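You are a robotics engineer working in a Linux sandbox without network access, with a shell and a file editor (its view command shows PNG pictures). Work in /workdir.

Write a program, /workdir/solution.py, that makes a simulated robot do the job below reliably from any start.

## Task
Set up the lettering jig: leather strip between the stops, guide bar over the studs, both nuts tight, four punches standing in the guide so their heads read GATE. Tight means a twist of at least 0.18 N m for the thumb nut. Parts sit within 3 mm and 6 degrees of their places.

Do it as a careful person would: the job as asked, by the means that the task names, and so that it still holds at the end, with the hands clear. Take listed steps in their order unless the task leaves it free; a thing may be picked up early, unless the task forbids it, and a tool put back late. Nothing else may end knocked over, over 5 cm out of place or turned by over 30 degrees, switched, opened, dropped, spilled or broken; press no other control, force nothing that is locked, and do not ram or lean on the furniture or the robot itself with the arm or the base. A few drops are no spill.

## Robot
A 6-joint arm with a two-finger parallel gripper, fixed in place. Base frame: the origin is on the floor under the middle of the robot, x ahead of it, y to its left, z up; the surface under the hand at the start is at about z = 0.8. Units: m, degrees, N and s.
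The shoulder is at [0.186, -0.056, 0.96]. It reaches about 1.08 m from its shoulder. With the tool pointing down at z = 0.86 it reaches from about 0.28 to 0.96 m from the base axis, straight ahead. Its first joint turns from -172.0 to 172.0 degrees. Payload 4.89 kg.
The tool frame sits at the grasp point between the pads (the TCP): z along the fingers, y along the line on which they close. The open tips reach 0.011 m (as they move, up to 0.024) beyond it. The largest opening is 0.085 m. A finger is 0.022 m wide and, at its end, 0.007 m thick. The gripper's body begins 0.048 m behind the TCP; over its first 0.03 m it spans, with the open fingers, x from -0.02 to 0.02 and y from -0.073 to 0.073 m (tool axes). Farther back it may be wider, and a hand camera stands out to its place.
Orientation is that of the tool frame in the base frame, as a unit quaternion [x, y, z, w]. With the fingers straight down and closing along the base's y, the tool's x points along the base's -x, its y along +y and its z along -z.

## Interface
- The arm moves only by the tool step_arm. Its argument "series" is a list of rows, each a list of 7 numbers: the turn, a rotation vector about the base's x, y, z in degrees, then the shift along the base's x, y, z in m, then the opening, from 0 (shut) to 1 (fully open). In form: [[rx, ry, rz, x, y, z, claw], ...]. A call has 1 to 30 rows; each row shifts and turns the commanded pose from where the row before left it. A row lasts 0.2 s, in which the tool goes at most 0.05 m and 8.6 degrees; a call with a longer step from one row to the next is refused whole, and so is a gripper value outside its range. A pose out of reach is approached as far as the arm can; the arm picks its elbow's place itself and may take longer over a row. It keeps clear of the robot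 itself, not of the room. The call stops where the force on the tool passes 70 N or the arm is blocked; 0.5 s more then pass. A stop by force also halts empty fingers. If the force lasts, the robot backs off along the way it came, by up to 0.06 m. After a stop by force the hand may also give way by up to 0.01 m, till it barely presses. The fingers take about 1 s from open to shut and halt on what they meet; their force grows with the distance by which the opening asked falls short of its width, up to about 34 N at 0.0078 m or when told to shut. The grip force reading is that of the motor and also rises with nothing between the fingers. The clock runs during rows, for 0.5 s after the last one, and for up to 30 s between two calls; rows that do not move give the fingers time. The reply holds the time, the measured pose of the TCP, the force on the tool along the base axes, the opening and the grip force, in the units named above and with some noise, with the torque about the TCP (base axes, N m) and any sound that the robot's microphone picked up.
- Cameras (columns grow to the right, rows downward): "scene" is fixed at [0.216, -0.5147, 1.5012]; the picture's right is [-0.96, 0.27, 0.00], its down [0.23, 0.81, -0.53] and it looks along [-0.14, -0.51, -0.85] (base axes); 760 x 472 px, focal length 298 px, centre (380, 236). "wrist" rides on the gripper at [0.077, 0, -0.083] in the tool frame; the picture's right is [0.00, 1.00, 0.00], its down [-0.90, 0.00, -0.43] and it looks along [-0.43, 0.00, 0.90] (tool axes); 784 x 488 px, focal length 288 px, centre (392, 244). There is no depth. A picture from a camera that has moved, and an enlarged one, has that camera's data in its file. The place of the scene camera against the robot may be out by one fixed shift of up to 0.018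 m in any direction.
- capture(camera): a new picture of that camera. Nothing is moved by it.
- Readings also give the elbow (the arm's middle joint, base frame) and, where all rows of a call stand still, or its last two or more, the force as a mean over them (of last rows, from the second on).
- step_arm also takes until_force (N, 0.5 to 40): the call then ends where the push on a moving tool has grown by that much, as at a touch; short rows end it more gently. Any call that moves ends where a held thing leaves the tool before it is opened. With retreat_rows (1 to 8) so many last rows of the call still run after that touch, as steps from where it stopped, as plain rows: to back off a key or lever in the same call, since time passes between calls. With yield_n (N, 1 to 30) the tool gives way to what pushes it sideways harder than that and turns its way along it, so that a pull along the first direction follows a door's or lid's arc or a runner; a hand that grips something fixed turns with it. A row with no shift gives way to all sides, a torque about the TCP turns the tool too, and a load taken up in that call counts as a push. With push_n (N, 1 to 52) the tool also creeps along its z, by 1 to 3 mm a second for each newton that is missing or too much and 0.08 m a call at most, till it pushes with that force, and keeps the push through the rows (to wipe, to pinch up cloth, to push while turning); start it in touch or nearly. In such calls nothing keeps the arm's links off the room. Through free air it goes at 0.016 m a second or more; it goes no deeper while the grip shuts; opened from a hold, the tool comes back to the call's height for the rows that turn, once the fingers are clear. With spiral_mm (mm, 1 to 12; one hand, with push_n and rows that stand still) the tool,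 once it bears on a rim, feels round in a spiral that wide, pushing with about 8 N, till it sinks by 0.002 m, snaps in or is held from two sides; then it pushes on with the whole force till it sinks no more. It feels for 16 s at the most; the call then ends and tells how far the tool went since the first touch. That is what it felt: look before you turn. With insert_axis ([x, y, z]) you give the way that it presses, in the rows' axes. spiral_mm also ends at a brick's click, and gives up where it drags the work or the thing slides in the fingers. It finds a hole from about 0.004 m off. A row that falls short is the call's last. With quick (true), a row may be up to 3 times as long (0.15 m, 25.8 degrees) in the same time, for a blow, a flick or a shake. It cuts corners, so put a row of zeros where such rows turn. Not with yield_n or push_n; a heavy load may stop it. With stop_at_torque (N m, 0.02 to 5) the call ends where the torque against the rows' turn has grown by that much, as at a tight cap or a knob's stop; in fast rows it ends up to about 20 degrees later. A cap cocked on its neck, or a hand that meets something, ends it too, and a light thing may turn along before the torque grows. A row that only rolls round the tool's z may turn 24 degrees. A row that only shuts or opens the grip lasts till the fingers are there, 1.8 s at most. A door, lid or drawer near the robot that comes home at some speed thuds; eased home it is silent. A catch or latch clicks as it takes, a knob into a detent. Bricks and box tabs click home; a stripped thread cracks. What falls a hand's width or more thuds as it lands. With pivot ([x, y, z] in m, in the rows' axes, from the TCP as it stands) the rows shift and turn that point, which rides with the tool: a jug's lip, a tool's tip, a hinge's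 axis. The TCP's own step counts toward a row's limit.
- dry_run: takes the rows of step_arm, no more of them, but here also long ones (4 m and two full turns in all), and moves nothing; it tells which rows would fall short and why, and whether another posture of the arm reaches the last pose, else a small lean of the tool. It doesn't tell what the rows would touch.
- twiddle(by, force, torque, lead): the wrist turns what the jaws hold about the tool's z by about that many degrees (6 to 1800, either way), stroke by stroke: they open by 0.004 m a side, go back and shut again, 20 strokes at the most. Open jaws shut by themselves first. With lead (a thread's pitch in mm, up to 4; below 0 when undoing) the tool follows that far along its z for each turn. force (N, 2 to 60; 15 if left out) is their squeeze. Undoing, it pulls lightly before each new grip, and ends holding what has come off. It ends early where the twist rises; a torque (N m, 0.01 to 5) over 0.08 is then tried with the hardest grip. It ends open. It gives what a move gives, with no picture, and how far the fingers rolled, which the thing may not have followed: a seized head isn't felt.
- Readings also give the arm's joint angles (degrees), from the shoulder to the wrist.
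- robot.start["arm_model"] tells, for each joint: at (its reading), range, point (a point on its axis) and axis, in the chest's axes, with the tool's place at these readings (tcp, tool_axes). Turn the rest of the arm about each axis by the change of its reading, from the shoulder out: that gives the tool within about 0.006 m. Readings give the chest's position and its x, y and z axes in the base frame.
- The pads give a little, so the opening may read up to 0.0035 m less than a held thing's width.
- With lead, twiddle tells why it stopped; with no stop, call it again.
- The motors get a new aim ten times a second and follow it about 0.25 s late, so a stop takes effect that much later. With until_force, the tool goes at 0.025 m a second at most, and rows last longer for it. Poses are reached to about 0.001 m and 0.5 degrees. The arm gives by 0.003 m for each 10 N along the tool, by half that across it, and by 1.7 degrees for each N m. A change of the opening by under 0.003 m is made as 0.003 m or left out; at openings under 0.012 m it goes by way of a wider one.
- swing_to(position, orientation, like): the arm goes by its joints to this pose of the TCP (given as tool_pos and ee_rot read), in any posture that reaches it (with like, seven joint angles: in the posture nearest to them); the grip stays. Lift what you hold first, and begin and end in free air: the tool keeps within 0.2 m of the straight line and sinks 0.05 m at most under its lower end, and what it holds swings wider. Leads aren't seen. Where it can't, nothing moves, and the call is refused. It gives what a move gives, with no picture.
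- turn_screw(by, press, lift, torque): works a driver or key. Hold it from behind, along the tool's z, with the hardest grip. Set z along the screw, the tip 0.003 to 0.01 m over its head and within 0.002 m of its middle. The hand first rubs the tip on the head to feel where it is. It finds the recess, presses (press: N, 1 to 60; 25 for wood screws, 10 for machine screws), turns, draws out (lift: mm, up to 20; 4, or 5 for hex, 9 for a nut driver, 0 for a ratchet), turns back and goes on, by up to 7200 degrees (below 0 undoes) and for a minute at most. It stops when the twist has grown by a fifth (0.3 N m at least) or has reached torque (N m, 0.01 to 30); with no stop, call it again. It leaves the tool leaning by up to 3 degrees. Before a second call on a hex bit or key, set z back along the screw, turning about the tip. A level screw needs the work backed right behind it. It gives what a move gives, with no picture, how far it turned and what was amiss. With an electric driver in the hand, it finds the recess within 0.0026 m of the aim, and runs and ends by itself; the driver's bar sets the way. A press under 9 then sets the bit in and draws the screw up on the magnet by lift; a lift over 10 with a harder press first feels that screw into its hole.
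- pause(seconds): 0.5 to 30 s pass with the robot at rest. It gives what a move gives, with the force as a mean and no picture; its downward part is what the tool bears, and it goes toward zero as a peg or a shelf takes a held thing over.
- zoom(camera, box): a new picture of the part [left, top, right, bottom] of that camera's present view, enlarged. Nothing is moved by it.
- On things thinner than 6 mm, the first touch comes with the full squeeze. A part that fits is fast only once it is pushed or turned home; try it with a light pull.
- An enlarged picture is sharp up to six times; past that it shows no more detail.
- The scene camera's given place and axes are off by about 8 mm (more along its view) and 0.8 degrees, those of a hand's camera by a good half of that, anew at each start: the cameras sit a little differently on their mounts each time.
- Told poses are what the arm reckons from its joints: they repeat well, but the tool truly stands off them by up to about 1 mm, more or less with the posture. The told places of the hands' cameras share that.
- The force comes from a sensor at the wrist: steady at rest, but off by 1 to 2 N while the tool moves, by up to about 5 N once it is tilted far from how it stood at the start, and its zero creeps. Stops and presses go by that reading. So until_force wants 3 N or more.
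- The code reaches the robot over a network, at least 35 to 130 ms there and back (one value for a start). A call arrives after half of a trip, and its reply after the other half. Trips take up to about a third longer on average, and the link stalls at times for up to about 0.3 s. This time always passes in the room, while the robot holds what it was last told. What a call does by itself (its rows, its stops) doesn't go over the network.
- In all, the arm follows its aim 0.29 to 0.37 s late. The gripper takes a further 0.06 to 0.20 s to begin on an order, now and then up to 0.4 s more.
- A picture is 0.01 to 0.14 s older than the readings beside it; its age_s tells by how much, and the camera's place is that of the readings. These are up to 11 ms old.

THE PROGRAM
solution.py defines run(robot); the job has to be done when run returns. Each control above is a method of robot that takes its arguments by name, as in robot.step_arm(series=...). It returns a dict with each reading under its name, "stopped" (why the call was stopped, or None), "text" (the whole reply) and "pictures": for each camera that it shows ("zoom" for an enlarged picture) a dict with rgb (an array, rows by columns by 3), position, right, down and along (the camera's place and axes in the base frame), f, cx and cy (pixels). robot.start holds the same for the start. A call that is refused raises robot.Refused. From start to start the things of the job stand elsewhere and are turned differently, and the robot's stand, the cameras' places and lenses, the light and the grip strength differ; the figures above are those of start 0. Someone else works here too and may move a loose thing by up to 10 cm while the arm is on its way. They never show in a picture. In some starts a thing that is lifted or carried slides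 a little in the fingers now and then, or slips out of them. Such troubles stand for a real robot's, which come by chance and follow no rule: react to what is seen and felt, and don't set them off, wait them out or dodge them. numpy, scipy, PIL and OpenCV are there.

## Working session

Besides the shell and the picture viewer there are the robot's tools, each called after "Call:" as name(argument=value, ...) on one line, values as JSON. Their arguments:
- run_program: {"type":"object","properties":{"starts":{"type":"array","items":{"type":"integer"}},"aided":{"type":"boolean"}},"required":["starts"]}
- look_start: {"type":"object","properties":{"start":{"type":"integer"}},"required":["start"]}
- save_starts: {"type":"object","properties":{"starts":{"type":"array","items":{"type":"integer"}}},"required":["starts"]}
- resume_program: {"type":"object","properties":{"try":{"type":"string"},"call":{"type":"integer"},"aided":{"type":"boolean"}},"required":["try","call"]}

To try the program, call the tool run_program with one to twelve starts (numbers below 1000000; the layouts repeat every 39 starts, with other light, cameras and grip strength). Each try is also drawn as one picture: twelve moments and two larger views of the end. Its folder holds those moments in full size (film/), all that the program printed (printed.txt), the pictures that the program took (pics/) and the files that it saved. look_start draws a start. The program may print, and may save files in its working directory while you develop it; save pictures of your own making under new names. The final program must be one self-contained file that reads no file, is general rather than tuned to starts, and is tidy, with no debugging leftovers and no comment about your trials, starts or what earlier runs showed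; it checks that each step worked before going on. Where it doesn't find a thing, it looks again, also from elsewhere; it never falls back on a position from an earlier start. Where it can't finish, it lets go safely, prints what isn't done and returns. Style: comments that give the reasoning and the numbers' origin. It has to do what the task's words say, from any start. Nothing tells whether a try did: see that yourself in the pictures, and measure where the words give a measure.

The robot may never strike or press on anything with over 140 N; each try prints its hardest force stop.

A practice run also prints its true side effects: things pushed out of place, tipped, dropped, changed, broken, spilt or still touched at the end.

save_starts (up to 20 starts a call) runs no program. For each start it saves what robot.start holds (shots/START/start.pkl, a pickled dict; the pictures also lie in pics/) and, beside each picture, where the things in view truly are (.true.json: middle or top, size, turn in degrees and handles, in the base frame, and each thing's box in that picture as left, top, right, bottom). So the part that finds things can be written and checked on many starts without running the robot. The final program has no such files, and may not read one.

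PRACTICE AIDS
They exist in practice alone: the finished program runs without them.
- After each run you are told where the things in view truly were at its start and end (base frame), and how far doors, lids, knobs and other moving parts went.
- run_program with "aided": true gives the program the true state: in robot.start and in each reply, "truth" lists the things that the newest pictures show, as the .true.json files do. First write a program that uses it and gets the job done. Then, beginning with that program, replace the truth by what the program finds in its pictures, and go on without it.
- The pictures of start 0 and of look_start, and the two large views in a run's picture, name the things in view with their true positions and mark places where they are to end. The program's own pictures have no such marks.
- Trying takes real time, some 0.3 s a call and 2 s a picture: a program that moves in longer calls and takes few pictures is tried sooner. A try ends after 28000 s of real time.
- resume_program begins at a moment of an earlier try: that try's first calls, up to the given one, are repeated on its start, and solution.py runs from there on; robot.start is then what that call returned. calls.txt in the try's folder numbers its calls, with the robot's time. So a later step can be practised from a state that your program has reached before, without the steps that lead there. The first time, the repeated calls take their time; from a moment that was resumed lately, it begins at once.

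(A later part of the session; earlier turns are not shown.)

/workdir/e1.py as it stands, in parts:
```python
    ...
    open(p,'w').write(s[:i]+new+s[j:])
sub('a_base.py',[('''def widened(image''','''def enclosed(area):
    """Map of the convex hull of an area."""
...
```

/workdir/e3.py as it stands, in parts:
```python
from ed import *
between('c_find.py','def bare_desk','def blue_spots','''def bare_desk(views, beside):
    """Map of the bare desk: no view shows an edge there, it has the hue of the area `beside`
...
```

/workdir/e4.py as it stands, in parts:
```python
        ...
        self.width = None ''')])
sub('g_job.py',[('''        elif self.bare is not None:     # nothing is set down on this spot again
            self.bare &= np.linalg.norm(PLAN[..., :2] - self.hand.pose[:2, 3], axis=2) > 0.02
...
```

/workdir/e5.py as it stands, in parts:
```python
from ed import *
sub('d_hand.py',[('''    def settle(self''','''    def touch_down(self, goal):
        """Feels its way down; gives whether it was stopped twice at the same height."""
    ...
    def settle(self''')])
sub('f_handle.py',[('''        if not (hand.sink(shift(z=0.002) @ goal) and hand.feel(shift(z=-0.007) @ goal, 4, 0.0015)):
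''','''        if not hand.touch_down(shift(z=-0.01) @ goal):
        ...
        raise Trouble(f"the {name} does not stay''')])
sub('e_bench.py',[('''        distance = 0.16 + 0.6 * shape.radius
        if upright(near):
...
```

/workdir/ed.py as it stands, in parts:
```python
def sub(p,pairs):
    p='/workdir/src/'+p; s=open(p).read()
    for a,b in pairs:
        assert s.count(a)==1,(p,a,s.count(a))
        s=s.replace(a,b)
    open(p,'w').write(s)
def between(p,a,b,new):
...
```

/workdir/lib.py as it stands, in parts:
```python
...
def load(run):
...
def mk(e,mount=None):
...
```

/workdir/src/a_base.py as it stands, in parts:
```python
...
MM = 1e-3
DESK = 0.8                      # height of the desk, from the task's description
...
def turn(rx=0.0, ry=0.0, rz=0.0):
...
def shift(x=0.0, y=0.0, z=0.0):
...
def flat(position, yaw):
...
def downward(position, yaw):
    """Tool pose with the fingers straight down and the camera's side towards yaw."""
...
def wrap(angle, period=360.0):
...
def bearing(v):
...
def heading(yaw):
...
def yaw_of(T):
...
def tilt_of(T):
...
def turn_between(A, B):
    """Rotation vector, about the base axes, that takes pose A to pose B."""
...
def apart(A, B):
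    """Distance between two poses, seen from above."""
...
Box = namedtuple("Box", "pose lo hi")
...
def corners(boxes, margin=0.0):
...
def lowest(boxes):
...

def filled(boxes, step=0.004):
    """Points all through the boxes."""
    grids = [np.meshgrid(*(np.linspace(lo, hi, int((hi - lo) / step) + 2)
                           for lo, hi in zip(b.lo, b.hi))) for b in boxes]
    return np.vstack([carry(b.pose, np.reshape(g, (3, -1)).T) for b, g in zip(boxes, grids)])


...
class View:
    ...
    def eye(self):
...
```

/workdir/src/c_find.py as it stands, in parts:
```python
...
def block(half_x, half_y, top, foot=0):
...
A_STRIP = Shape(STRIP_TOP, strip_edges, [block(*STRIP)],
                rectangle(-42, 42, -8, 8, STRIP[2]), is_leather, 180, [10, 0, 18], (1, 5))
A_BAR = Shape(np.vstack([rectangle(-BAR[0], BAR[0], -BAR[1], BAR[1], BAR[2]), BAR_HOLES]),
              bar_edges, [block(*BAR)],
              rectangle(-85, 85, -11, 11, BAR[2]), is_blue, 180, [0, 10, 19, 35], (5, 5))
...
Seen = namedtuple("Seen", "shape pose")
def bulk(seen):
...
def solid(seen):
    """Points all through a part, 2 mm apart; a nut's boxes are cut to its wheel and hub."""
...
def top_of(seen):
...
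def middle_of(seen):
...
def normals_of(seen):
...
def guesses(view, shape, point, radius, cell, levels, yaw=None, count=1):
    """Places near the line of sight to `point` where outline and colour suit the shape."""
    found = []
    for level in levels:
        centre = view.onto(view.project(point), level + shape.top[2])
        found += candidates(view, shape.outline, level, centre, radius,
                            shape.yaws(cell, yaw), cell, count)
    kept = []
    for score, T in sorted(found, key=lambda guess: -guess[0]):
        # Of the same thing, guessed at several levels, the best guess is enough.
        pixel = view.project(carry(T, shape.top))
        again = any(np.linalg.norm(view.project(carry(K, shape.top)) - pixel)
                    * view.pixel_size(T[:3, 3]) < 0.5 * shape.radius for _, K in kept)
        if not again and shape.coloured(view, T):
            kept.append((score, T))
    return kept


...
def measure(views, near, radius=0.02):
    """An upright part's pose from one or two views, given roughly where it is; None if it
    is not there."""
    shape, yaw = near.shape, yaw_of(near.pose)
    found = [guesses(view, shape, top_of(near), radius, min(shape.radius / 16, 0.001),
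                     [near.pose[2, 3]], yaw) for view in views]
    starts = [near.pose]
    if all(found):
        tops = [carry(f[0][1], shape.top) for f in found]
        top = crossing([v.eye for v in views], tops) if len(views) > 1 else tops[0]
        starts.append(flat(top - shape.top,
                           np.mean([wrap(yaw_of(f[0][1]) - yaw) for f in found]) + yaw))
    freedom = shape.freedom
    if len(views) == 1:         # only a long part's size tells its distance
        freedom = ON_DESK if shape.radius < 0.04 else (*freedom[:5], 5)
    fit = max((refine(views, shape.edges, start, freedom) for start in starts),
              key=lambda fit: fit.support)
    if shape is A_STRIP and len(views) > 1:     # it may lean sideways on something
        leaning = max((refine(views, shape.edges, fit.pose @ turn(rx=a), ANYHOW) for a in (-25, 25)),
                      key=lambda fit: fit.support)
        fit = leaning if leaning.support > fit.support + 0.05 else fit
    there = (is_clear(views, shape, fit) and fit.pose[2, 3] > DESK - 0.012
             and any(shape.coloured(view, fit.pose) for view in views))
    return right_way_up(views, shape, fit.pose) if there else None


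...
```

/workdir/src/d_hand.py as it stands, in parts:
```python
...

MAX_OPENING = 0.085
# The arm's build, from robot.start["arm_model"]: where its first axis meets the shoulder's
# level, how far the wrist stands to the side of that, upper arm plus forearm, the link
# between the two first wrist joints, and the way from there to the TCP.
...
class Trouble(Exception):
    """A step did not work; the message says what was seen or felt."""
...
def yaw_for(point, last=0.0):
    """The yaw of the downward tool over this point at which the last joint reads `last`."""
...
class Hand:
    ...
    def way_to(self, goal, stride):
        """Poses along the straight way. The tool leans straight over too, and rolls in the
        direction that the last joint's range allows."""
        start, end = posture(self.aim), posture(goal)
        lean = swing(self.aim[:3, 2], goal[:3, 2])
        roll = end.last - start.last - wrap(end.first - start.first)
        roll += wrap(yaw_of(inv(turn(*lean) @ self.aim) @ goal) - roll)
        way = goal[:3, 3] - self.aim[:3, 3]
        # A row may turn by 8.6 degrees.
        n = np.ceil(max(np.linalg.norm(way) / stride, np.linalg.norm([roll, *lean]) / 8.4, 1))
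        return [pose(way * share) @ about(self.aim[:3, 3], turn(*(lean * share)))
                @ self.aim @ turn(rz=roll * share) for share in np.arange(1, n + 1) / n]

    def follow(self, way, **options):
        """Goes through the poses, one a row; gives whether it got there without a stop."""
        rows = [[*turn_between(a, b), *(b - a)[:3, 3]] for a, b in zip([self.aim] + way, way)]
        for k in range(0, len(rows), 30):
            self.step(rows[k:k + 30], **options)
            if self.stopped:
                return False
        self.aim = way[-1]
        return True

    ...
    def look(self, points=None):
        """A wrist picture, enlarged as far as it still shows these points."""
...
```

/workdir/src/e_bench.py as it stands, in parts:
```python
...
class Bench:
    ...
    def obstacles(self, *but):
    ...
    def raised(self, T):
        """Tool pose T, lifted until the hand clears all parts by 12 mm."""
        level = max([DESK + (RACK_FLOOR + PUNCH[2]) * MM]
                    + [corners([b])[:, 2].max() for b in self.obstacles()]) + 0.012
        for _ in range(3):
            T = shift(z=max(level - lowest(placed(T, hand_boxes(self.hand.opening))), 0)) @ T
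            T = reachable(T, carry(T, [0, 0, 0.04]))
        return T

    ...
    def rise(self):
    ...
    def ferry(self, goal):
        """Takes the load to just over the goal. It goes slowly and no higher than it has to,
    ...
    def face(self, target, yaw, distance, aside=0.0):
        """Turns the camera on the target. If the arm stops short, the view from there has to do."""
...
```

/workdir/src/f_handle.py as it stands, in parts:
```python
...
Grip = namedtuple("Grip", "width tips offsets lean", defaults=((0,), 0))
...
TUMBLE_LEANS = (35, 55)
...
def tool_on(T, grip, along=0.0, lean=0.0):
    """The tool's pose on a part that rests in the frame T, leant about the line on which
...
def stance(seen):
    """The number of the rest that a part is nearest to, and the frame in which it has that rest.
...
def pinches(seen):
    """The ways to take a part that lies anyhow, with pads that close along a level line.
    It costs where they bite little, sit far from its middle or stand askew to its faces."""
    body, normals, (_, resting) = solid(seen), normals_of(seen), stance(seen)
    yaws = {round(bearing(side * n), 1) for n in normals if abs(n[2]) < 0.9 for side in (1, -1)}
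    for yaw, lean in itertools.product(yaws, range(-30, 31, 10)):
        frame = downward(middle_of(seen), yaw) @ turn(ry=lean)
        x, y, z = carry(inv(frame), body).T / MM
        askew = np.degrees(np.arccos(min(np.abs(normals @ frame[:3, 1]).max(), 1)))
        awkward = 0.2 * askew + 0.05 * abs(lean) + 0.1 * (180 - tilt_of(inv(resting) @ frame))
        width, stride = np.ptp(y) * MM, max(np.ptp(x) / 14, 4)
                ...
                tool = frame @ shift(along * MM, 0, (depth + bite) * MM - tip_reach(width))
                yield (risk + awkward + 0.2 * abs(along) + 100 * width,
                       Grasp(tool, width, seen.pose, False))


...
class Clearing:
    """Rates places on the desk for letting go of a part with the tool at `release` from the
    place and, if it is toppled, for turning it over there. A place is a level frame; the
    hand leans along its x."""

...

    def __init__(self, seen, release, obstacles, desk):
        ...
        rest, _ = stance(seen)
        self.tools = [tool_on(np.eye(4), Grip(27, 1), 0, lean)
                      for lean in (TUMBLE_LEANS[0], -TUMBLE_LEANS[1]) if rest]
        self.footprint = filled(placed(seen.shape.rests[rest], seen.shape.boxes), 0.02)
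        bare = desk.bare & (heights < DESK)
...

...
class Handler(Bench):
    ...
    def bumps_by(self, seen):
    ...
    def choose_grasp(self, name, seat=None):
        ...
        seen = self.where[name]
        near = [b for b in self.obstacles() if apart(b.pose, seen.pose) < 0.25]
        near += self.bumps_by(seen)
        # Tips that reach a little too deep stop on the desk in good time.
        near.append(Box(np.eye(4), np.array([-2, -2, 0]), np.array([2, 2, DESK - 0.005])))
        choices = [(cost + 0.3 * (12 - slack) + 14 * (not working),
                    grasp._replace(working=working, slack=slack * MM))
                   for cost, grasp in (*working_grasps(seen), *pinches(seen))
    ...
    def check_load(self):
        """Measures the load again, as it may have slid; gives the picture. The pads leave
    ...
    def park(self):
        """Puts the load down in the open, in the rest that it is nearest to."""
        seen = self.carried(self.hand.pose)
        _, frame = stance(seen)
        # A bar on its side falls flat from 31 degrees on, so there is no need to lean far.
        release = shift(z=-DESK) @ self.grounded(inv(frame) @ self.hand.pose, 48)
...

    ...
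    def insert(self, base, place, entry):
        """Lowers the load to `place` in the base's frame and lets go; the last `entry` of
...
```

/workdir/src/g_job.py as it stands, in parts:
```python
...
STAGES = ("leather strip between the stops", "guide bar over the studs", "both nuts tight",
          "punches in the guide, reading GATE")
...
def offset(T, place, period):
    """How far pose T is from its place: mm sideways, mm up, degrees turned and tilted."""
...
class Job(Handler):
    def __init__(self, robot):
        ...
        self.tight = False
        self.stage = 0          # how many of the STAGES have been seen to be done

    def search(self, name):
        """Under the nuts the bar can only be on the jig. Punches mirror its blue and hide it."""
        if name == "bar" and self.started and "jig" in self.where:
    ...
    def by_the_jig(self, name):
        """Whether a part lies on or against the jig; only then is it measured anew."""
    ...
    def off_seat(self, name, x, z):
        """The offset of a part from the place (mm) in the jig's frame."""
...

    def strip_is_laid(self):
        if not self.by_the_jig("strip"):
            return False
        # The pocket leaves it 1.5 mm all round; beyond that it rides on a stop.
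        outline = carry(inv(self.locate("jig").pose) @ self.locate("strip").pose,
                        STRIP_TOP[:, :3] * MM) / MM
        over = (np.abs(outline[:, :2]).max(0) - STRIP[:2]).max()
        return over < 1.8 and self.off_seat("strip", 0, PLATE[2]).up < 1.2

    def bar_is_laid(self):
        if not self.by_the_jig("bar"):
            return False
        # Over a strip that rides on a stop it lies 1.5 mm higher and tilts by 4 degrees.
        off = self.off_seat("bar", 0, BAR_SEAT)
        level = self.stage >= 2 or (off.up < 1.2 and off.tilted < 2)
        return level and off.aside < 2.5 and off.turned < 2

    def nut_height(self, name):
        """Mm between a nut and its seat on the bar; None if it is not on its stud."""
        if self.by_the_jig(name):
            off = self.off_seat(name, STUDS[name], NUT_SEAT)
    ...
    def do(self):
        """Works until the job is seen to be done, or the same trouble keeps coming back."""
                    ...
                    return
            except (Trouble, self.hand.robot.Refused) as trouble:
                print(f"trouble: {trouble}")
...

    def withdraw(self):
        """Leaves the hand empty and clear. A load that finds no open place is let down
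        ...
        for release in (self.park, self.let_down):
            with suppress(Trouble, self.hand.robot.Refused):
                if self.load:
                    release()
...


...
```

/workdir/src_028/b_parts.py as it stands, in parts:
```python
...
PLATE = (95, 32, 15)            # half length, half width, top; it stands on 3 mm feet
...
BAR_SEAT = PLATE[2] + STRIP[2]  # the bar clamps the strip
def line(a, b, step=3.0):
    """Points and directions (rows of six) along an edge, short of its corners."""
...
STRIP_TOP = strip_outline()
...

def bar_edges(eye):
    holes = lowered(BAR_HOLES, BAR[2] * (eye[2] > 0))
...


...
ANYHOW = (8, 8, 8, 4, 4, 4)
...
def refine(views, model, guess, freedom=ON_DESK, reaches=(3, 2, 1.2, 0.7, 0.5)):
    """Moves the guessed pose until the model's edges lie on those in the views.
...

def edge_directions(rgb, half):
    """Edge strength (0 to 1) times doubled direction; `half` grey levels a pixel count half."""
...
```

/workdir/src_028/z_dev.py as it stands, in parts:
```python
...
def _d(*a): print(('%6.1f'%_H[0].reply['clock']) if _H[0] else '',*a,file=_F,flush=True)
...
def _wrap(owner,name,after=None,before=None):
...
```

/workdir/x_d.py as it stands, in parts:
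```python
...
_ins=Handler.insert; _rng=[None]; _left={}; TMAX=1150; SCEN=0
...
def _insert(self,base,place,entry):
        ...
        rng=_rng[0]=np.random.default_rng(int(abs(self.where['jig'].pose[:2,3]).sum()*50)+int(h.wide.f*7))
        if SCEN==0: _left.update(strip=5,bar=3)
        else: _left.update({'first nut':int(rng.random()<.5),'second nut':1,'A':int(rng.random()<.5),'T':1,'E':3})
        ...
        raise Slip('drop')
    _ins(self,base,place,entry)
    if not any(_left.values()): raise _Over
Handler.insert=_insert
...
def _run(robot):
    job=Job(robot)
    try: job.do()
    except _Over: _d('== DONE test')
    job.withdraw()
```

```bash
cd /workdir && cp -r src src_030 && cat > /tmp/e.py <<'E'
import sys; sys.path.insert(0,'/workdir')
from ed import *
sub('b_parts.py',[("""    found = []
    for axis in range(3):""","""    found = [np.zeros((0, 6))]
    for axis in range(3):"""),
("""def bar_edges(eye):""","""def strip_top_edges(eye):
    return STRIP_TOP


def bar_edges(eye):""")])
sub('d_hand.py',[("""        rows = [[*turn_between(a, b), *(b - a)[:3, 3]] for a, b in zip([self.aim] + way, way)]
""","""        rows = []
        for a, b in zip([self.aim] + way, way):
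            by, to = turn_between(a, b), (b - a)[:3, 3]
            n = 1 + int(max(np.linalg.norm(by) / ROW_TURN, np.linalg.norm(to) / ROW_SHIFT))
            rows += [np.hstack([by, to]) / n] * n
"""),
("""        # A row may turn by 8.6 degrees.
        n = np.ceil(max(np.linalg.norm(way) / stride, np.linalg.norm([roll, *lean]) / 8.4, 1))
""","""        degrees = np.linalg.norm([roll, *lean])
        n = np.ceil(max(np.linalg.norm(way) / stride, degrees / (ROW_TURN - 0.1), 1))
"""),
("""MAX_OPENING = 0.085
""","""MAX_OPENING = 0.085
ROW_TURN, ROW_SHIFT = 8.5, 0.049    # just under what step_arm allows a row
"""),
('"""Goes through the poses, one a row; gives','"""Goes through the poses; gives')])
sub('f_handle.py',[('''    """The ways to take a part that lies anyhow, with pads that close along a level line.
    It costs where they bite little, sit far from its middle or stand askew to its faces."""
    body, normals, (_, resting) = solid(seen), normals_of(seen), stance(seen)
    yaws = {round(bearing(side * n), 1) for n in normals if abs(n[2]) < 0.9 for side in (1, -1)}
    for yaw, lean in itertools.product(yaws, range(-30, 31, 10)):
        frame = downward(middle_of(seen), yaw) @ turn(ry=lean)
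''','''    """The ways to take a part that lies anyhow, with pads that close along a level line or,
    on the heavy bar, square to its sloping faces. It costs where they bite little, stand
    askew to its faces or sit far from its middle; from 4 cm off, its weight may twist it out."""
    body, normals, (_, resting) = solid(seen), normals_of(seen), stance(seen)
    both = [*normals, *-normals]
    lines = {(round(bearing(n), 1), 0) for n in both if abs(n[2]) < 0.9}
    lines |= {(bearing(n) + 90, -np.degrees(np.arcsin(n[2])))
              for n in both if seen.shape is A_BAR and 0.1 < abs(n[2]) < 0.75}
    for (yaw, roll), lean in itertools.product(lines, range(-30, 31, 10)):
        frame = downward(middle_of(seen), yaw) @ turn(rx=roll) @ turn(ry=lean)
'''),
("""                yield (risk + awkward + 0.2 * abs(along) + 100 * width,
""","""                yield (risk + awkward + 100 * width + max(0.2 * abs(along), abs(along) - 32),
"""),
("""        near = [b for b in self.obstacles() if apart(b.pose, seen.pose) < 0.25]
        near += self.bumps_by(seen)
        # Tips that reach a little too deep stop on the desk in good time.
        near.append(Box(np.eye(4), np.array([-2, -2, 0]), np.array([2, 2, DESK - 0.005])))
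""","""        near = [b for b in self.obstacles() if apart(b.pose, seen.pose) < 0.25]
        # Tips that reach a little too deep stop in good time on what the part lies on.
        near = [b._replace(pose=shift(z=-0.005) @ b.pose)
                if highest([b]) < lowest(bulk(seen)) + 0.002 else b for b in near]
        near += self.bumps_by(seen) + [block(2000, 2000, DESK / MM - 5)]
"""),
("""        self.tools = [tool_on(np.eye(4), Grip(27, 1), 0, lean)
                      for lean in (TUMBLE_LEANS[0], -TUMBLE_LEANS[1]) if rest]
""","""        leans = (TUMBLE_LEANS[0], -TUMBLE_LEANS[1]) if rest else (0,)
        self.tools = [tool_on(np.eye(4), Grip(27, 1), 0, lean) for lean in leans]
"""),
("""    place and, if it is toppled, for turning it over there. A place is a level frame; the
    hand leans along its x.""","""    place, and for taking it again or, if it is toppled, turning it over there. A place is a
    level frame; the hand leans along its x."""),
('''        """Puts the load down in the open, in the rest that it is nearest to."""
''','''        """Puts the load down in the open, in the rest that it is nearest to."""
        self.ferry(self.hand.aim)       # straight up, to see how it hangs
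        self.check_load()
'''),
])
sub('a_base.py',[("""def filled(boxes""","""def highest(boxes):
    return corners(boxes)[:, 2].max()


def filled(boxes""")])
sub('e_bench.py',[("[corners([b])[:, 2].max() for b in self.obstacles()]","[highest([b]) for b in self.obstacles()]")])
between('g_job.py',"    def strip_is_laid","    def bar_is_laid",'''    def strip_is_laid(self):
        if not self.by_the_jig("strip") or self.off_seat("strip", 0, PLATE[2]).aside > 10:
            return False
        # The pocket leaves it 1.5 mm all round; beyond that it rides on a stop, with an edge
        # 3 mm too high and rolled by up to 6 degrees. That shows only from its long sides.
        strip, views = self.where["strip"], []
        top = top_of(strip)
        along = wrap(yaw_of(strip.pose) - yaw_for(top), 180)
        for yaw in yaw_for(top) + np.clip([along - 75, along + 75], -160, 160):
            self.face(top + 0.05 * heading(yaw), yaw, 0.18)
            views.append(self.look(corners(bulk(strip), 0.018), "strip", "jig"))
        fit = best_fit(views, strip_top_edges, [strip.pose @ turn(rx=a) for a in (0, -6, 6)])
        if fit.support < 0.72:
            raise Trouble("the strip is no longer where it was")
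        self.where["strip"] = Seen(A_STRIP, fit.pose)
        off = self.off_seat("strip", 0, PLATE[2])
        return (off.aside < 2.8 and off.turned < 3
                and highest(bulk(self.where["strip"])) < DESK + (BAR_SEAT + 1.7) * MM)

''')
sub('b_parts.py',[('''def edge_directions(rgb''','''def best_fit(views, model, starts, freedom=ANYHOW):
    return max((refine(views, model, T, freedom) for T in starts), key=lambda fit: fit.support)


def edge_directions(rgb''')])
sub('c_find.py',[("""    fit = max((refine(views, shape.edges, start, freedom) for start in starts),
              key=lambda fit: fit.support)
""","""    fit = best_fit(views, shape.edges, starts, freedom)
"""),("""        leaning = max((refine(views, shape.edges, fit.pose @ turn(rx=a), ANYHOW) for a in (-25, 25)),
                      key=lambda fit: fit.support)
""","""        leaning = best_fit(views, shape.edges, [fit.pose @ turn(rx=a) for a in (-25, 25)])
""")])
E
python3 /tmp/e.py && cat > t53.py <<'E'
from lib import *
S=pickle.load(open('/tmp/side.pkl','rb'))
for n,E,t in sorted(S,key=lambda s:s[2]['tilt']):
    V=[mk(e) for e in E]; s,j=E[2]['side']
    place=flat((*j[:2,3],DESK+.015),yaw_of(j))
    f=best_fit(V[2:],strip_top_edges,[s@turn(rx=a) for a in (0,-6,6)])
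    print(n,t['tilt'],np.array(offset(f.pose,place,180)),'hi %.1f s%.2f'%(highest(bulk(Seen(A_STRIP,f.pose)))*1e3-819,f.support))
T=flat((.6,0,.81),20)@turn(rx=40)@turn(ry=3); s=Seen(A_BAR,T)
for c,g in sorted(pinches(s),key=lambda x:x[0])[:4]: print(c,g.width,np.abs(normals_of(s)@g.tool[:3,1]),tilt_of(g.tool))
E
python3 t53.py
```

```text
030_start10 0 [ 0.47 -0.24  0.07  0.1 ] hi -0.2 s0.97
030_start12 0 [ 0.88 -0.08  0.18  0.23] hi -0.0 s0.98
030_start12 0 [0.77 0.09 0.07 0.3 ] hi 0.2 s0.98
030_start24 0 [ 0.4  -0.2   0.02  0.65] hi 0.0 s0.97
030_start24 0 [ 0.93 -0.08  0.13  0.53] hi 0.1 s0.97
030_start29 0 [ 0.85 -0.3   0.13  0.33] hi -0.2 s0.97
030_start29 0 [ 0.3  -0.19  0.14  0.3 ] hi -0.1 s0.97
030_start54 0 [ 0.72 -0.12  0.1   0.56] hi 0.2 s0.97
030_start54 0 [0.57 0.24 0.39 0.57] hi 0.5 s0.96
030_start56 0 [0.22 0.23 0.07 0.32] hi 0.4 s0.97
030_start56 0 [0.6  0.48 0.09 0.44] hi 0.6 s0.97
030_start57 0 [ 0.48 -0.07  0.02  0.4 ] hi 0.2 s0.98
030_start57 0 [ 0.22 -0.24  0.34  0.43] hi -0.1 s0.98
030_start10 6 [2.96 1.48 0.03 5.61] hi 3.0 s0.96
030_start10 6 [2.49 2.62 0.22 6.12] hi 5.6 s0.97
030_start12 6 [2.56 1.72 0.15 6.02] hi 3.3 s0.98
030_start12 6 [2.65 1.57 0.12 5.44] hi 3.1 s0.97
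030_start24 6 [2.37 1.45 0.37 4.9 ] hi 2.8 s0.95
030_start29 6 [2.7  1.43 0.12 6.19] hi 3.1 s0.97
030_start29 6 [3.02 1.46 0.56 5.4 ] hi 3.0 s0.96
030_start54 6 [2.5  1.72 0.1  5.06] hi 3.3 s0.93
030_start54 6 [2.79 1.87 0.25 6.39] hi 3.7 s0.96
030_start56 6 [3.29 1.82 0.13 6.24] hi 3.6 s0.96
030_start56 6 [1.98 1.75 0.06 5.31] hi 3.3 s0.96
030_start57 6 [2.86 1.38 0.53 6.27] hi 3.1 s0.97
030_start57 6 [2.44 1.27 0.17 5.18] hi 2.7 s0.97
3.3000001707546947 0.030000000000000082 [0. 0. 1.] 140.00000000000003
3.3000002414836476 0.030000000000000134 [0. 0. 1.] 140.00000000000003
4.200000170754726 0.030000000000000138 [0. 0. 1.] 138.97353862998452
4.20000024148365 0.030000000000000134 [0. 0. 1.] 138.97353862998452
```

```bash
cd /workdir && cat > /tmp/e.py <<'E'
import sys; sys.path.insert(0,'/workdir')
from ed import *
sub('g_job.py',[("""    job.do()
    job.withdraw()
    if job.stage < len(STAGES):
        print("not done: " + "; ".join(STAGES[job.stage:]))
""","""    try:
        job.do()
    finally:
        job.withdraw()
        if job.stage < len(STAGES):
            print("not done: " + "; ".join(STAGES[job.stage:]))
"""),
("""            except (Trouble, self.hand.robot.Refused) as trouble:""","""            except self.mishaps as trouble:"""),
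("""            with suppress(Trouble, self.hand.robot.Refused):
                if self.load:""","""            with suppress(*self.mishaps):
                if self.load:"""),
("""        with suppress(Trouble, self.hand.robot.Refused):
            self.rise()""","""        with suppress(*self.mishaps):
            self.rise()"""),
("""have been seen to be done
""","""have been seen to be done
        # The last two come of a picture that leaves a fit without data.
        self.mishaps = (Trouble, robot.Refused, ValueError, cv2.error)
""")])
s=open('/workdir/x_d.py').read()
s=s.replace("_left.update(strip=5,bar=3)","_left.update(strip=2,ride=3,bar=5)")
s=s.replace("    _ins(self,base,place,entry)\n    if not","    if name=='strip' and _left.get('ride',0)>0:\n        _left['ride']-=1; place=place@[shift(y=.002),shift(x=.0025),shift(y=-.0012)@turn(rz=1.5)][_left['ride']]; _d('DROP','ride')\n    _ins(self,base,place,entry)\n    if not")
open('/workdir/x_d.py','w').write(s)
open('/workdir/src/z_dev.py','a').write("_wrap(Job,'strip_is_laid',lambda r,s:_d('  laid',r,'hi %.1f'%(highest(bulk(s.where['strip']))*1e3-819),[t['tilt'] for t in getattr(s.hand,'truth',None) or [] if t['name']=='leather strip']))\n")
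E
python3 /tmp/e.py && python3 t44.py 2>&1 | tail -5; ./build.sh x_d.py
```

```text
24 bar 2.3s
  took [371.0 -534.1 821.9 yaw 178.20 tilt 180.00] False
  let go [400.9 -499.7 827.5 yaw 164.99 tilt 132.00] [392.0 -503.9 819.7 yaw -15.00 tilt 2.00]
  took [392.0 -503.9 823.5 yaw 165.00 tilt 180.00] True
24 strip 6.6s
2388 solution.py
```

Call:
run_program(starts=[29,12,56,57,44,9,24,54], aided=true)

```text
start 29: the program ran to its end; ended at 1184 s after 650 calls; force stops 0; side effects: none; picture: runs/031_start29/film.png
truly, at the start (base frame, m): lettering jig middle [0.386, -0.705, 0.826], turned 165.0 degrees; leather strip middle [0.2, -0.596, 0.812], turned -139.0 degrees; guide bar middle [0.417, -0.561, 0.809], turned 152.0 degrees; letter punch middle [0.57, -0.726, 0.835], turned 158.0 degrees; letter punch middle [0.588, -0.681, 0.835], turned 158.0 degrees; letter punch middle [0.615, -0.744, 0.835], turned 158.0 degrees; letter punch middle [0.633, -0.7, 0.835], turned 158.0 degrees; thumb nut middle [0.281, -0.798, 0.808], turned 6.0 degrees; thumb nut middle [0.186, -0.801, 0.808], turned 20.0 degrees; badge blank middle [-0.016, -0.738, 0.803], turned 165.0 degrees; wooden rest middle [0.2, -0.596, 0.805], turned -139.0 degrees; badge blank middle [0.051, -0.756, 0.803], turned 165.0 degrees; booklet middle [-0.137, -0.726, 0.802], turned 165.0 degrees; badge blank middle [0.119, -0.774, 0.803], turned 165.0 degrees; booklet middle [-0.258, -0.694, 0.802], turned 165.0 degrees
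truly, at the end (base frame, m): lettering jig middle [0.386, -0.703, 0.826], turned 165.0 degrees; leather strip middle [0.386, -0.703, 0.817], turned -15.0 degrees; guide bar middle [0.299, -0.741, 0.809], turned 163.0 degrees; letter punch middle [0.57, -0.726, 0.835], turned 158.0 degrees; letter punch middle [0.588, -0.681, 0.835], turned 158.0 degrees; letter punch middle [0.615, -0.744, 0.835], turned 158.0 degrees; letter punch middle [0.633, -0.7, 0.835], turned 158.0 degrees; thumb nut middle [0.281, -0.798, 0.808], turned 6.0 degrees; wooden rest middle [0.2, -0.596, 0.805], turned -139.0 degrees; punch rack middle [0.602, -0.713, 0.81], turned 158.0 degrees; pencil middle [0.379, -0.946, 0.895], turned -15.0 degrees; pencil middle [0.422, -0.957, 0.895], turned -15.0 degrees; leather key fob middle [0.287, -0.922, 0.802], turned 165.0 degrees; pencil stand middle [0.422, -0.957, 0.825], turned 165.0 degrees; leather key fob middle [0.229, -0.906, 0.802], turned 165.0 degrees; pencil middle [0.466, -0.969, 0.895], turned -15.0 degrees
trouble: drop
trouble: drop
trouble: the strip does not stay upright
trouble: the fingers closed to 0 mm
trouble: the fingers met something on the way down
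trouble: the arm cannot get there
trouble: drop

start 12: the program ran to its end; ended at 1166 s after 682 calls; force stops 0; side effects: none; picture: runs/031_start12/film.png
truly, at the start (base frame, m): lettering jig middle [0.57, -0.359, 0.826], turned -67.0 degrees; leather strip middle [0.337, -0.341, 0.812], turned -112.0 degrees; guide bar middle [0.475, -0.218, 0.809], turned -156.0 degrees; letter punch middle [0.677, -0.281, 0.835], turned -163.0 degrees; letter punch middle [0.663, -0.235, 0.835], turned -163.0 degrees; letter punch middle [0.723, -0.267, 0.835], turned -163.0 degrees; letter punch middle [0.709, -0.221, 0.835], turned -163.0 degrees; thumb nut middle [0.46, -0.313, 0.808], turned 19.0 degrees; thumb nut middle [0.324, -0.448, 0.808], turned 34.0 degrees; wooden rest middle [0.337, -0.341, 0.805], turned -112.0 degrees; badge blank middle [0.337, -0.54, 0.803], turned -168.0 degrees; pencil middle [0.646, -0.576, 0.895], turned 12.0 degrees; leather key fob middle [0.494, -0.608, 0.802], turned -168.0 degrees; pencil middle [0.69, -0.567, 0.895], turned 12.0 degrees; leather key fob middle [0.436, -0.621, 0.802], turned -168.0 degrees; badge blank middle [0.268, -0.554, 0.803], turned -168.0 degrees
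truly, at the end (base frame, m): lettering jig middle [0.57, -0.359, 0.826], turned -67.0 degrees; leather strip middle [0.57, -0.36, 0.817], turned -67.0 degrees; guide bar middle [0.57, -0.359, 0.828], turned 113.0 degrees; letter punch middle [0.677, -0.281, 0.835], turned -163.0 degrees; letter punch middle [0.663, -0.235, 0.835], turned -163.0 degrees; letter punch middle [0.723, -0.267, 0.835], turned -163.0 degrees; letter punch middle [0.709, -0.221, 0.835], turned -163.0 degrees; thumb nut middle [0.459, -0.312, 0.808], turned 20.0 degrees; thumb nut middle [0.324, -0.448, 0.808], turned 34.0 degrees; punch rack middle [0.693, -0.251, 0.81], turned -163.0 degrees; pencil middle [0.69, -0.567, 0.895], turned 12.0 degrees; pencil stand middle [0.69, -0.567, 0.825], turned -168.0 degrees; wooden rest middle [0.337, -0.341, 0.805], turned -112.0 degrees; leather key fob middle [0.553, -0.596, 0.802], turned -168.0 degrees; pencil middle [0.734, -0.558, 0.895], turned 12.0 degrees; leather key fob middle [0.494, -0.608, 0.802], turned -168.0 degrees
truly, parts that move: laminator power switch slides from 0 (shut) to 14 (open) mm: 0 at the start, 0 to 0 on the way, 0 at the end
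trouble: drop
trouble: drop
trouble: the fingers met something on the way down
trouble: the fingers met something on the way down
trouble: the fingers met something on the way down
trouble: drop
trouble: drop
trouble: drop
trouble: a part slipped out of the fingers

start 56: the program ran to its end; ended at 1063 s after 639 calls; force stops 0; side effects: none; picture: runs/031_start56/film.png
truly, at the start (base frame, m): lettering jig middle [0.321, 0.648, 0.826], turned -126.0 degrees; leather strip middle [0.235, 0.392, 0.812], turned -11.0 degrees; guide bar middle [0.171, 0.601, 0.809], turned -77.0 degrees; letter punch middle [0.187, 0.769, 0.835], turned -80.0 degrees; letter punch middle [0.14, 0.761, 0.835], turned -80.0 degrees; letter punch middle [0.179, 0.817, 0.835], turned -80.0 degrees; letter punch middle [0.132, 0.808, 0.835], turned -80.0 degrees; thumb nut middle [0.404, 0.513, 0.808], turned 101.0 degrees; thumb nut middle [0.413, 0.416, 0.808], turned -74.0 degrees; wooden rest middle [0.235, 0.392, 0.805], turned -11.0 degrees; punch rack middle [0.16, 0.789, 0.81], turned -80.0 degrees; pencil middle [0.525, 0.731, 0.895], turned 104.0 degrees; badge blank middle [0.497, 0.42, 0.803], turned -76.0 degrees
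truly, at the end (base frame, m): lettering jig middle [0.321, 0.648, 0.826], turned -126.0 degrees; leather strip middle [0.32, 0.649, 0.817], turned 54.0 degrees; guide bar middle [0.32, 0.649, 0.828], turned 54.0 degrees; letter punch middle [0.187, 0.769, 0.835], turned -80.0 degrees; letter punch middle [0.14, 0.761, 0.835], turned -80.0 degrees; letter punch middle [0.179, 0.817, 0.835], turned -80.0 degrees; letter punch middle [0.132, 0.808, 0.835], turned -80.0 degrees; thumb nut middle [0.404, 0.513, 0.808], turned 101.0 degrees; thumb nut middle [0.413, 0.416, 0.808], turned -74.0 degrees; pencil middle [0.525, 0.731, 0.895], turned 104.0 degrees; punch rack middle [0.16, 0.789, 0.81], turned -80.0 degrees; pencil stand middle [0.514, 0.774, 0.825], turned -76.0 degrees; leather key fob middle [0.547, 0.638, 0.802], turned -76.0 degrees; leather key fob middle [0.561, 0.58, 0.802], turned -76.0 degrees; wooden rest middle [0.235, 0.392, 0.805], turned -11.0 degrees; leather key fob middle [0.575, 0.522, 0.802], turned -76.0 degrees
trouble: drop
trouble: drop
trouble: drop
trouble: drop
trouble: a part slipped out of the fingers
trouble: drop
trouble: drop
trouble: drop

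start 57: the program ran to its end; ended at 1186 s after 690 calls; force stops 0; side effects: none; picture: runs/031_start57/film.png
truly, at the start (base frame, m): lettering jig middle [0.645, -0.482, 0.826], turned -176.0 degrees; leather strip middle [0.44, -0.387, 0.812], turned -103.0 degrees; guide bar middle [0.674, -0.387, 0.809], turned -8.0 degrees; letter punch middle [0.817, -0.38, 0.835], turned 172.0 degrees; letter punch middle [0.824, -0.332, 0.835], turned 172.0 degrees; letter punch middle [0.865, -0.386, 0.835], turned 172.0 degrees; letter punch middle [0.871, -0.339, 0.835], turned 172.0 degrees; thumb nut middle [0.54, -0.366, 0.808], turned 11.0 degrees; thumb nut middle [0.421, -0.545, 0.808], turned 166.0 degrees; wooden rest middle [0.44, -0.387, 0.805], turned -103.0 degrees; badge blank middle [0.414, -0.633, 0.803], turned -176.0 degrees; badge blank middle [0.345, -0.637, 0.803], turned -176.0 degrees; badge blank middle [0.275, -0.642, 0.803], turned -176.0 degrees; leather key fob middle [0.501, -0.727, 0.802], turned -176.0 degrees; booklet middle [0.156, -0.67, 0.802], turned -176.0 degrees
truly, at the end (base frame, m): lettering jig middle [0.645, -0.482, 0.826], turned -176.0 degrees; leather strip middle [0.645, -0.482, 0.817], turned 4.0 degrees; guide bar middle [0.645, -0.481, 0.828], turned 4.0 degrees; letter punch middle [0.817, -0.38, 0.835], turned 172.0 degrees; letter punch middle [0.824, -0.332, 0.835], turned 172.0 degrees; letter punch middle [0.865, -0.386, 0.835], turned 172.0 degrees; letter punch middle [0.871, -0.339, 0.835], turned 172.0 degrees; thumb nut middle [0.54, -0.366, 0.808], turned 11.0 degrees; thumb nut middle [0.421, -0.545, 0.808], turned 166.0 degrees; pencil middle [0.715, -0.713,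 0.895], turned 4.0 degrees; wooden rest middle [0.44, -0.387, 0.805], turned -103.0 degrees; punch rack middle [0.844, -0.359, 0.81], turned 172.0 degrees; pencil middle [0.76, -0.71, 0.895], turned 4.0 degrees; leather key fob middle [0.621, -0.719, 0.802], turned -176.0 degrees; pencil stand middle [0.76, -0.71, 0.825], turned -176.0 degrees; leather key fob middle [0.561, -0.723, 0.802], turned -176.0 degrees
trouble: drop
trouble: drop
trouble: drop
trouble: drop
trouble: drop
trouble: the fingers met something on the way down
trouble: the fingers met something on the way down
trouble: the fingers met something on the way down
trouble: the fingers met something on the way down
trouble: the fingers met something on the way down
trouble: a part slipped out of the fingers
trouble: drop

start 44: the program ran to its end; ended at 1194 s after 665 calls; force stops 0; side effects: none; picture: runs/031_start44/film.png
truly, at the start (base frame, m): lettering jig middle [0.4, -0.657, 0.826], turned 176.0 degrees; leather strip middle [0.272, -0.545, 0.812], turned -77.0 degrees; guide bar middle [0.42, -0.523, 0.809], turned 139.0 degrees; letter punch middle [0.562, -0.716, 0.835], turned -157.0 degrees; letter punch middle [0.543, -0.672, 0.835], turned -157.0 degrees; letter punch middle [0.606, -0.697, 0.835], turned -157.0 degrees; letter punch middle [0.587, -0.652, 0.835], turned -157.0 degrees; thumb nut middle [0.309, -0.757, 0.808], turned 10.0 degrees; thumb nut middle [0.254, -0.663, 0.808], turned 11.0 degrees; badge blank middle [0.011, -0.765, 0.803], turned 176.0 degrees; badge blank middle [0.081, -0.77, 0.803], turned 176.0 degrees; booklet middle [-0.11, -0.776, 0.802], turned 176.0 degrees; badge blank middle [0.151, -0.774, 0.803], turned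 176.0 degrees; wooden rest middle [0.272, -0.545, 0.805], turned -77.0 degrees; booklet middle [-0.234, -0.767, 0.802], turned 176.0 degrees
truly, at the end (base frame, m): lettering jig middle [0.4, -0.657, 0.826], turned 176.0 degrees; leather strip middle [0.401, -0.657, 0.817], turned -3.0 degrees; guide bar middle [0.401, -0.658, 0.828], turned 176.0 degrees; letter punch middle [0.562, -0.716, 0.835], turned -156.0 degrees; letter punch middle [0.543, -0.672, 0.835], turned -156.0 degrees; letter punch middle [0.606, -0.697, 0.835], turned -156.0 degrees; letter punch middle [0.587, -0.653, 0.835], turned -156.0 degrees; thumb nut middle [0.309, -0.757, 0.808], turned 10.0 degrees; thumb nut middle [0.254, -0.663, 0.808], turned 11.0 degrees; wooden rest middle [0.272, -0.545, 0.805], turned -77.0 degrees; punch rack middle [0.575, -0.684, 0.81], turned -156.0 degrees; pencil middle [0.438, -0.895, 0.895], turned -4.0 degrees; leather key fob middle [0.343, -0.888, 0.802], turned 176.0 degrees; pencil middle [0.483, -0.898, 0.895], turned -4.0 degrees; leather key fob middle [0.284, -0.884, 0.802], turned 176.0 degrees; pencil stand middle [0.483, -0.898, 0.825], turned 176.0 degrees
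truly, parts that move: laminator power switch slides from 0 (shut) to 14 (open) mm: 0 at the start, 0 to 0 on the way, 0 at the end
trouble: drop
trouble: drop
trouble: drop
trouble: drop
trouble: drop
trouble: drop
trouble: a part slipped out of the fingers
trouble: drop

start 9: the program ran to its end; ended at 1163 s after 709 calls; force stops 0; side effects: none; picture: runs/031_start9/film.png
truly, at the start (base frame, m): lettering jig middle [0.504, -0.576, 0.826], turned 167.0 degrees; leather strip middle [0.382, -0.439, 0.812], turned -125.0 degrees; guide bar middle [0.571, -0.455, 0.809], turned -51.0 degrees; letter punch middle [0.671, -0.623, 0.835], turned 164.0 degrees; letter punch middle [0.685, -0.577, 0.835], turned 164.0 degrees; letter punch middle [0.717, -0.637, 0.835], turned 164.0 degrees; letter punch middle [0.731, -0.59, 0.835], turned 164.0 degrees; thumb nut middle [0.352, -0.594, 0.808], turned 86.0 degrees; thumb nut middle [0.291, -0.445, 0.808], turned -44.0 degrees; badge blank middle [0.171, -0.637, 0.803], turned 167.0 degrees; badge blank middle [0.103, -0.622, 0.803], turned 167.0 degrees; badge blank middle [0.239, -0.653, 0.803], turned 167.0 degrees; booklet middle [-0.018, -0.614, 0.802], turned 167.0 degrees; leather key fob middle [0.295, -0.769, 0.802], turned 167.0 degrees; wooden rest middle [0.382, -0.439, 0.805], turned -125.0 degrees; leather key fob middle [0.353, -0.782, 0.802], turned 167.0 degrees
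truly, at the end (base frame, m): lettering jig middle [0.504, -0.576, 0.826], turned 167.0 degrees; leather strip middle [0.503, -0.576, 0.817], turned -14.0 degrees; guide bar middle [0.504, -0.576, 0.828], turned 167.0 degrees; letter punch middle [0.671, -0.623, 0.835], turned 164.0 degrees; letter punch middle [0.685, -0.577, 0.835], turned 164.0 degrees; letter punch middle [0.717, -0.637, 0.835], turned 164.0 degrees; letter punch middle [0.731, -0.59, 0.835], turned 164.0 degrees; thumb nut middle [0.352, -0.594, 0.808], turned 86.0 degrees; thumb nut middle [0.291, -0.445, 0.808], turned -44.0 degrees; wooden rest middle [0.382, -0.439, 0.805], turned -125.0 degrees; punch rack middle [0.701, -0.607, 0.81], turned 164.0 degrees; pencil middle [0.504, -0.817, 0.895], turned -13.0 degrees; pencil middle [0.548, -0.827, 0.895], turned -13.0 degrees; leather key fob middle [0.412, -0.796, 0.802], turned 167.0 degrees; pencil stand middle [0.548, -0.827, 0.825], turned 167.0 degrees; leather key fob middle [0.353, -0.782, 0.802], turned 167.0 degrees
trouble: a part slipped out of the fingers
trouble: drop
trouble: a part slipped out of the fingers
trouble: drop
trouble: drop
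trouble: a part slipped out of the fingers
trouble: a part slipped out of the fingers
trouble: drop
trouble: drop
trouble: drop
trouble: a part slipped out of the fingers
trouble: a part slipped out of the fingers

start 24: the program ran to its end; ended at 1201 s after 621 calls; force stops 0; side effects: none; picture: runs/031_start24/film.png
truly, at the start (base frame, m): lettering jig middle [0.349, -0.601, 0.826], turned 168.0 degrees; leather strip middle [0.256, -0.465, 0.812], turned -78.0 degrees; guide bar middle [0.417, -0.489, 0.809], turned 137.0 degrees; letter punch middle [0.536, -0.538, 0.835], turned 153.0 degrees; letter punch middle [0.558, -0.495, 0.835], turned 153.0 degrees; letter punch middle [0.579, -0.56, 0.835], turned 153.0 degrees; letter punch middle [0.601, -0.517, 0.835], turned 153.0 degrees; thumb nut middle [0.208, -0.559, 0.808], turned 5.0 degrees; thumb nut middle [0.153, -0.491, 0.808], turned 88.0 degrees; badge blank middle [-0.031, -0.659, 0.803], turned 169.0 degrees; badge blank middle [0.038, -0.672, 0.803], turned 169.0 degrees; booklet middle [-0.152, -0.657, 0.802], turned 169.0 degrees; badge blank middle [0.107, -0.685, 0.803], turned 169.0 degrees; wooden rest middle [0.256, -0.465, 0.805], turned -78.0 degrees; leather key fob middle [0.167, -0.798, 0.802], turned 169.0 degrees; leather key fob middle [0.226, -0.809, 0.802], turned 169.0 degrees
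truly, at the end (base frame, m): lettering jig middle [0.349, -0.601, 0.826], turned 168.0 degrees; leather strip middle [0.35, -0.601, 0.817], turned -11.0 degrees; guide bar middle [0.349, -0.601, 0.828], turned 168.0 degrees; letter punch middle [0.536, -0.538, 0.835], turned 153.0 degrees; letter punch middle [0.558, -0.495, 0.835], turned 153.0 degrees; thumb nut middle [0.208, -0.559, 0.808], turned 5.0 degrees; thumb nut middle [0.153, -0.491, 0.808], turned 88.0 degrees; wooden rest middle [0.253, -0.451, 0.805], turned -83.0 degrees; leather key fob middle [0.285, -0.82, 0.802], turned 169.0 degrees; pencil middle [0.378, -0.838, 0.895], turned -11.0 degrees; badge blank middle [0.107, -0.685, 0.803], turned 169.0 degrees; leather key fob middle [0.226, -0.809, 0.802], turned 169.0 degrees; pencil middle [0.423, -0.846, 0.895], turned -11.0 degrees; punch rack middle [0.569, -0.527, 0.81], turned 153.0 degrees; leather key fob middle [0.167, -0.798, 0.802], turned 169.0 degrees; pencil stand middle [0.423, -0.846, 0.825], turned 169.0 degrees
trouble: drop
trouble: the strip does not stay upright
trouble: the fingers met something on the way down
trouble: the fingers met something on the way down
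trouble: the fingers met something on the way down
trouble: drop
trouble: drop

start 54: the program ran to its end; ended at 987 s after 576 calls; force stops 0; side effects: none; picture: runs/031_start54/film.png
truly, at the start (base frame, m): lettering jig middle [0.529, -0.53, 0.826], turned 177.0 degrees; leather strip middle [0.308, -0.464, 0.812], turned 5.0 degrees; guide bar middle [0.607, -0.4, 0.809], turned 156.0 degrees; letter punch middle [0.688, -0.58, 0.835], turned -179.0 degrees; letter punch middle [0.687, -0.532, 0.835], turned -179.0 degrees; letter punch middle [0.736, -0.579, 0.835], turned -179.0 degrees; letter punch middle [0.735, -0.531, 0.835], turned -179.0 degrees; thumb nut middle [0.355, -0.538, 0.808], turned 12.0 degrees; thumb nut middle [0.428, -0.644, 0.808], turned -8.0 degrees; badge blank middle [0.213, -0.651, 0.803], turned 177.0 degrees; badge blank middle [0.143, -0.648, 0.803], turned 177.0 degrees; badge blank middle [0.283, -0.654, 0.803], turned 177.0 degrees; wooden rest middle [0.305, -0.445, 0.805], turned -80.0 degrees; booklet middle [0.022, -0.662, 0.802], turned 177.0 degrees; leather key fob middle [0.358, -0.758, 0.802], turned 177.0 degrees; leather key fob middle [0.418, -0.76, 0.802], turned 177.0 degrees
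truly, at the end (base frame, m): lettering jig middle [0.529, -0.53, 0.826], turned 177.0 degrees; leather strip middle [0.529, -0.531, 0.817], turned -3.0 degrees; guide bar middle [0.529, -0.53, 0.828], turned 177.0 degrees; letter punch middle [0.688, -0.58, 0.835], turned -178.0 degrees; letter punch middle [0.687, -0.532, 0.835], turned -178.0 degrees; letter punch middle [0.736, -0.579, 0.835], turned -178.0 degrees; letter punch middle [0.735, -0.531, 0.835], turned -178.0 degrees; thumb nut middle [0.355, -0.538, 0.808], turned 12.0 degrees; thumb nut middle [0.428, -0.644, 0.808], turned -8.0 degrees; punch rack middle [0.712, -0.556, 0.81], turned -178.0 degrees; pencil middle [0.573, -0.767, 0.895], turned -3.0 degrees; pencil middle [0.618, -0.769, 0.895], turned -3.0 degrees; wooden rest middle [0.305, -0.445, 0.805], turned -80.0 degrees; leather key fob middle [0.478, -0.763, 0.802], turned 177.0 degrees; pencil stand middle [0.618, -0.769, 0.825], turned 177.0 degrees; leather key fob middle [0.418, -0.76, 0.802], turned 177.0 degrees
trouble: drop
trouble: drop
trouble: drop
trouble: drop
trouble: drop
trouble: drop
trouble: drop
```

```bash
cd /workdir && ./dr.sh 031 | sed 's/the fingers met something on the way down/met/g; s/a part slipped out of the fingers/slip/g'; grep -h " laid " runs/031*/dev.txt | awk '$5<5 && $5>-3 {print $3,$5,$6}' | sort | uniq -c | tr '\n' ';' | sed 's/  */ /g'
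```

```text
--- 12
59.4 strip: r p(32) r W(0)
199.3 strip: r <253.5 met> D D D D D D D D D D <343.0 met> D D D D D r D D D D D r D D D D D D r <551.8 met> D D D D D W(0)
612.0 ride: stripW(5)
651.7 ride: stripW(0)
696.7 ride: stripW(6) W(0) barW(0)
822.4 bar: r p(36) W(0)
938.5 bar: r p(24) W(0)
1053.2 bar: r <1118.4 slip> W(0) 1166.3 == DONE test
--- 24
64.7 strip: r D D D D D r D D D D D r D D D D D r D D D D D r D D D D D r D D D D D r D D D D D <564.1 the strip does not stay upright> r D D D D D D <682.8 met> D D <756.8 met> D <801.8 met> D W(0)
853.9 strip: r W(0)
904.1 ride: stripW(5)
954.3 ride: stripW(0)
995.6 ride: stripW(6) barW(0)
1106.9 bar: r W(0) 1200.5 == DONE test
--- 29
63.7 strip: r D W(0)
144.0 strip: r D D D D D r D D D D D r D D D D D r D D D D D r D D D D D r D D D D D r D D D D D <605.9 the strip does not stay upright> r D D D D D D r D D D D D D r <838.7 the fingers closed to 0 mm> <861.5 met> D 891.0 SHORT : row 7 (row 7: joint 3 at its end (1 is at the  <891.0 the arm cannot get there> 891.9 SHORT : row 1 (row 1: joint 3 at its end (1 is at the  r W(0)
945.2 ride: stripW(5)
986.1 ride: stripW(0)
1022.7 ride: stripW(6) barW(0)
1113.6 bar: r stripW(5) 1183.6 == DONE test
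--- 44
66.8 strip: r D D D D D D D D D D W(0)
205.2 strip: r p(23) W(0)
306.7 ride: stripW(6)
359.2 ride: stripW(0)
404.4 ride: stripW(5) barW(0)
495.9 bar: r p(90) r W(0)
649.9 bar: r p(84) r W(0)
807.7 bar: r p(90) r W(0)
968.0 bar: r p(0) <1043.6 slip> r W(0)
1112.9 bar: r W(0) 1193.5 == DONE test
--- 54
63.8 strip: r D D D D D r D D D D D r D D D D D W(0)
292.0 strip: r W(0)
340.6 ride: stripW(6)
385.8 ride: stripW(0)
426.4 ride: stripW(5) barW(0)
513.6 bar: r W(0)
584.7 bar: r W(11) stripW(5) W(0)
728.7 bar: r W(0)
797.2 bar: r p(22) W(0)
908.9 bar: r W(0) 986.7 == DONE test
--- 56
81.9 strip: r W(0)
133.8 strip: r D D D D D r D D D D D r D D D D D r D D D D D W(0)
407.5 ride: stripW(5)
451.3 ride: stripW(0)
488.9 ride: stripW(6) barW(0)
578.8 bar: r W(15) W(0)
685.2 bar: r p(90) <743.2 slip> r W(0)
808.0 bar: r W(10) W(0)
914.7 bar: r W(0)
984.5 bar: r W(0) 1062.5 == DONE test
--- 57
64.4 strip: r p(34) r W(0)
206.1 strip: r W(15)
256.0 ride: stripW(5)
297.6 ride: stripW(0)
340.0 ride: stripW(6) barW(0)
424.2 bar: r p(36) W(0)
548.4 bar: r p(32) W(0)
675.4 bar: r <738.6 met> <774.7 met> <812.3 met> <850.7 met> <892.5 met> p(1) <944.7 slip> r W(0)
1017.3 bar: r p(90) r W(0) 1185.7 == DONE test
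--- 9
<62.5 slip> r stripW(12)
116.2 strip: r D D W(0)
194.1 ride: stripW(6)
240.2 ride: stripW(0)
281.6 ride: stripW(5) <329.9 slip> r barW(0)
398.4 bar: r p(90) stripW(0) r W(0)
581.0 bar: r p(89) <643.2 slip> r p(90) <713.4 slip> r W(0)
781.9 bar: r W(0)
850.6 bar: r W(0)
917.5 bar: r p(24) W(0) <1022.6 slip> r W(0) <1083.8 slip> r W(0) D 1162.9 == DONE test
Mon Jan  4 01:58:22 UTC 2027
 1 False -0.3 [30]; 1 False 0.3 [21]; 1 False 0.8 [31]; 1 False 2.8 [175]; 1 False 2.8 [5]; 1 False 2.9 [21]; 1 False 3.0 [178]; 1 False 3.0 [20]; 1 False 3.0 [2]; 1 False 3.0 [33]; 1 False 3.0 [6]; 2 False 3.1 [174]; 1 False 3.1 [178]; 1 False 3.1 [2]; 4 False 3.1 [5]; 1 False 3.2 [0]; 3 False 3.2 [2]; 1 False 3.2 [5]; 2 False 3.2 [6]; 1 False 3.3 [175]; 1 False 3.3 [2]; 1 False 3.3 [5]; 1 False 3.3 [6]; 1 False 3.4 [2]; 1 False 3.4 [6]; 1 False 3.5 [5]; 1 False 3.6 [6]; 1 False 4.8 [19]; 2 True -0.0 [0]; 1 True -0.1 [0]; 1 True -0.3 [0]; 3 True 0.0 [0]; 6 True 0.1 [0]; 1 True 0.1 []; 8 True 0.2 [0]; 2 True 0.2 [180]; 3 True 0.2 []; 7 True 0.3 [0]; 1 True 0.3 [180]; 1 True 0.3 []; 6 True 0.4 [0]; 3 True 0.5 [0]; 1 True 0.5 []; 1 True 0.6 [0];
```

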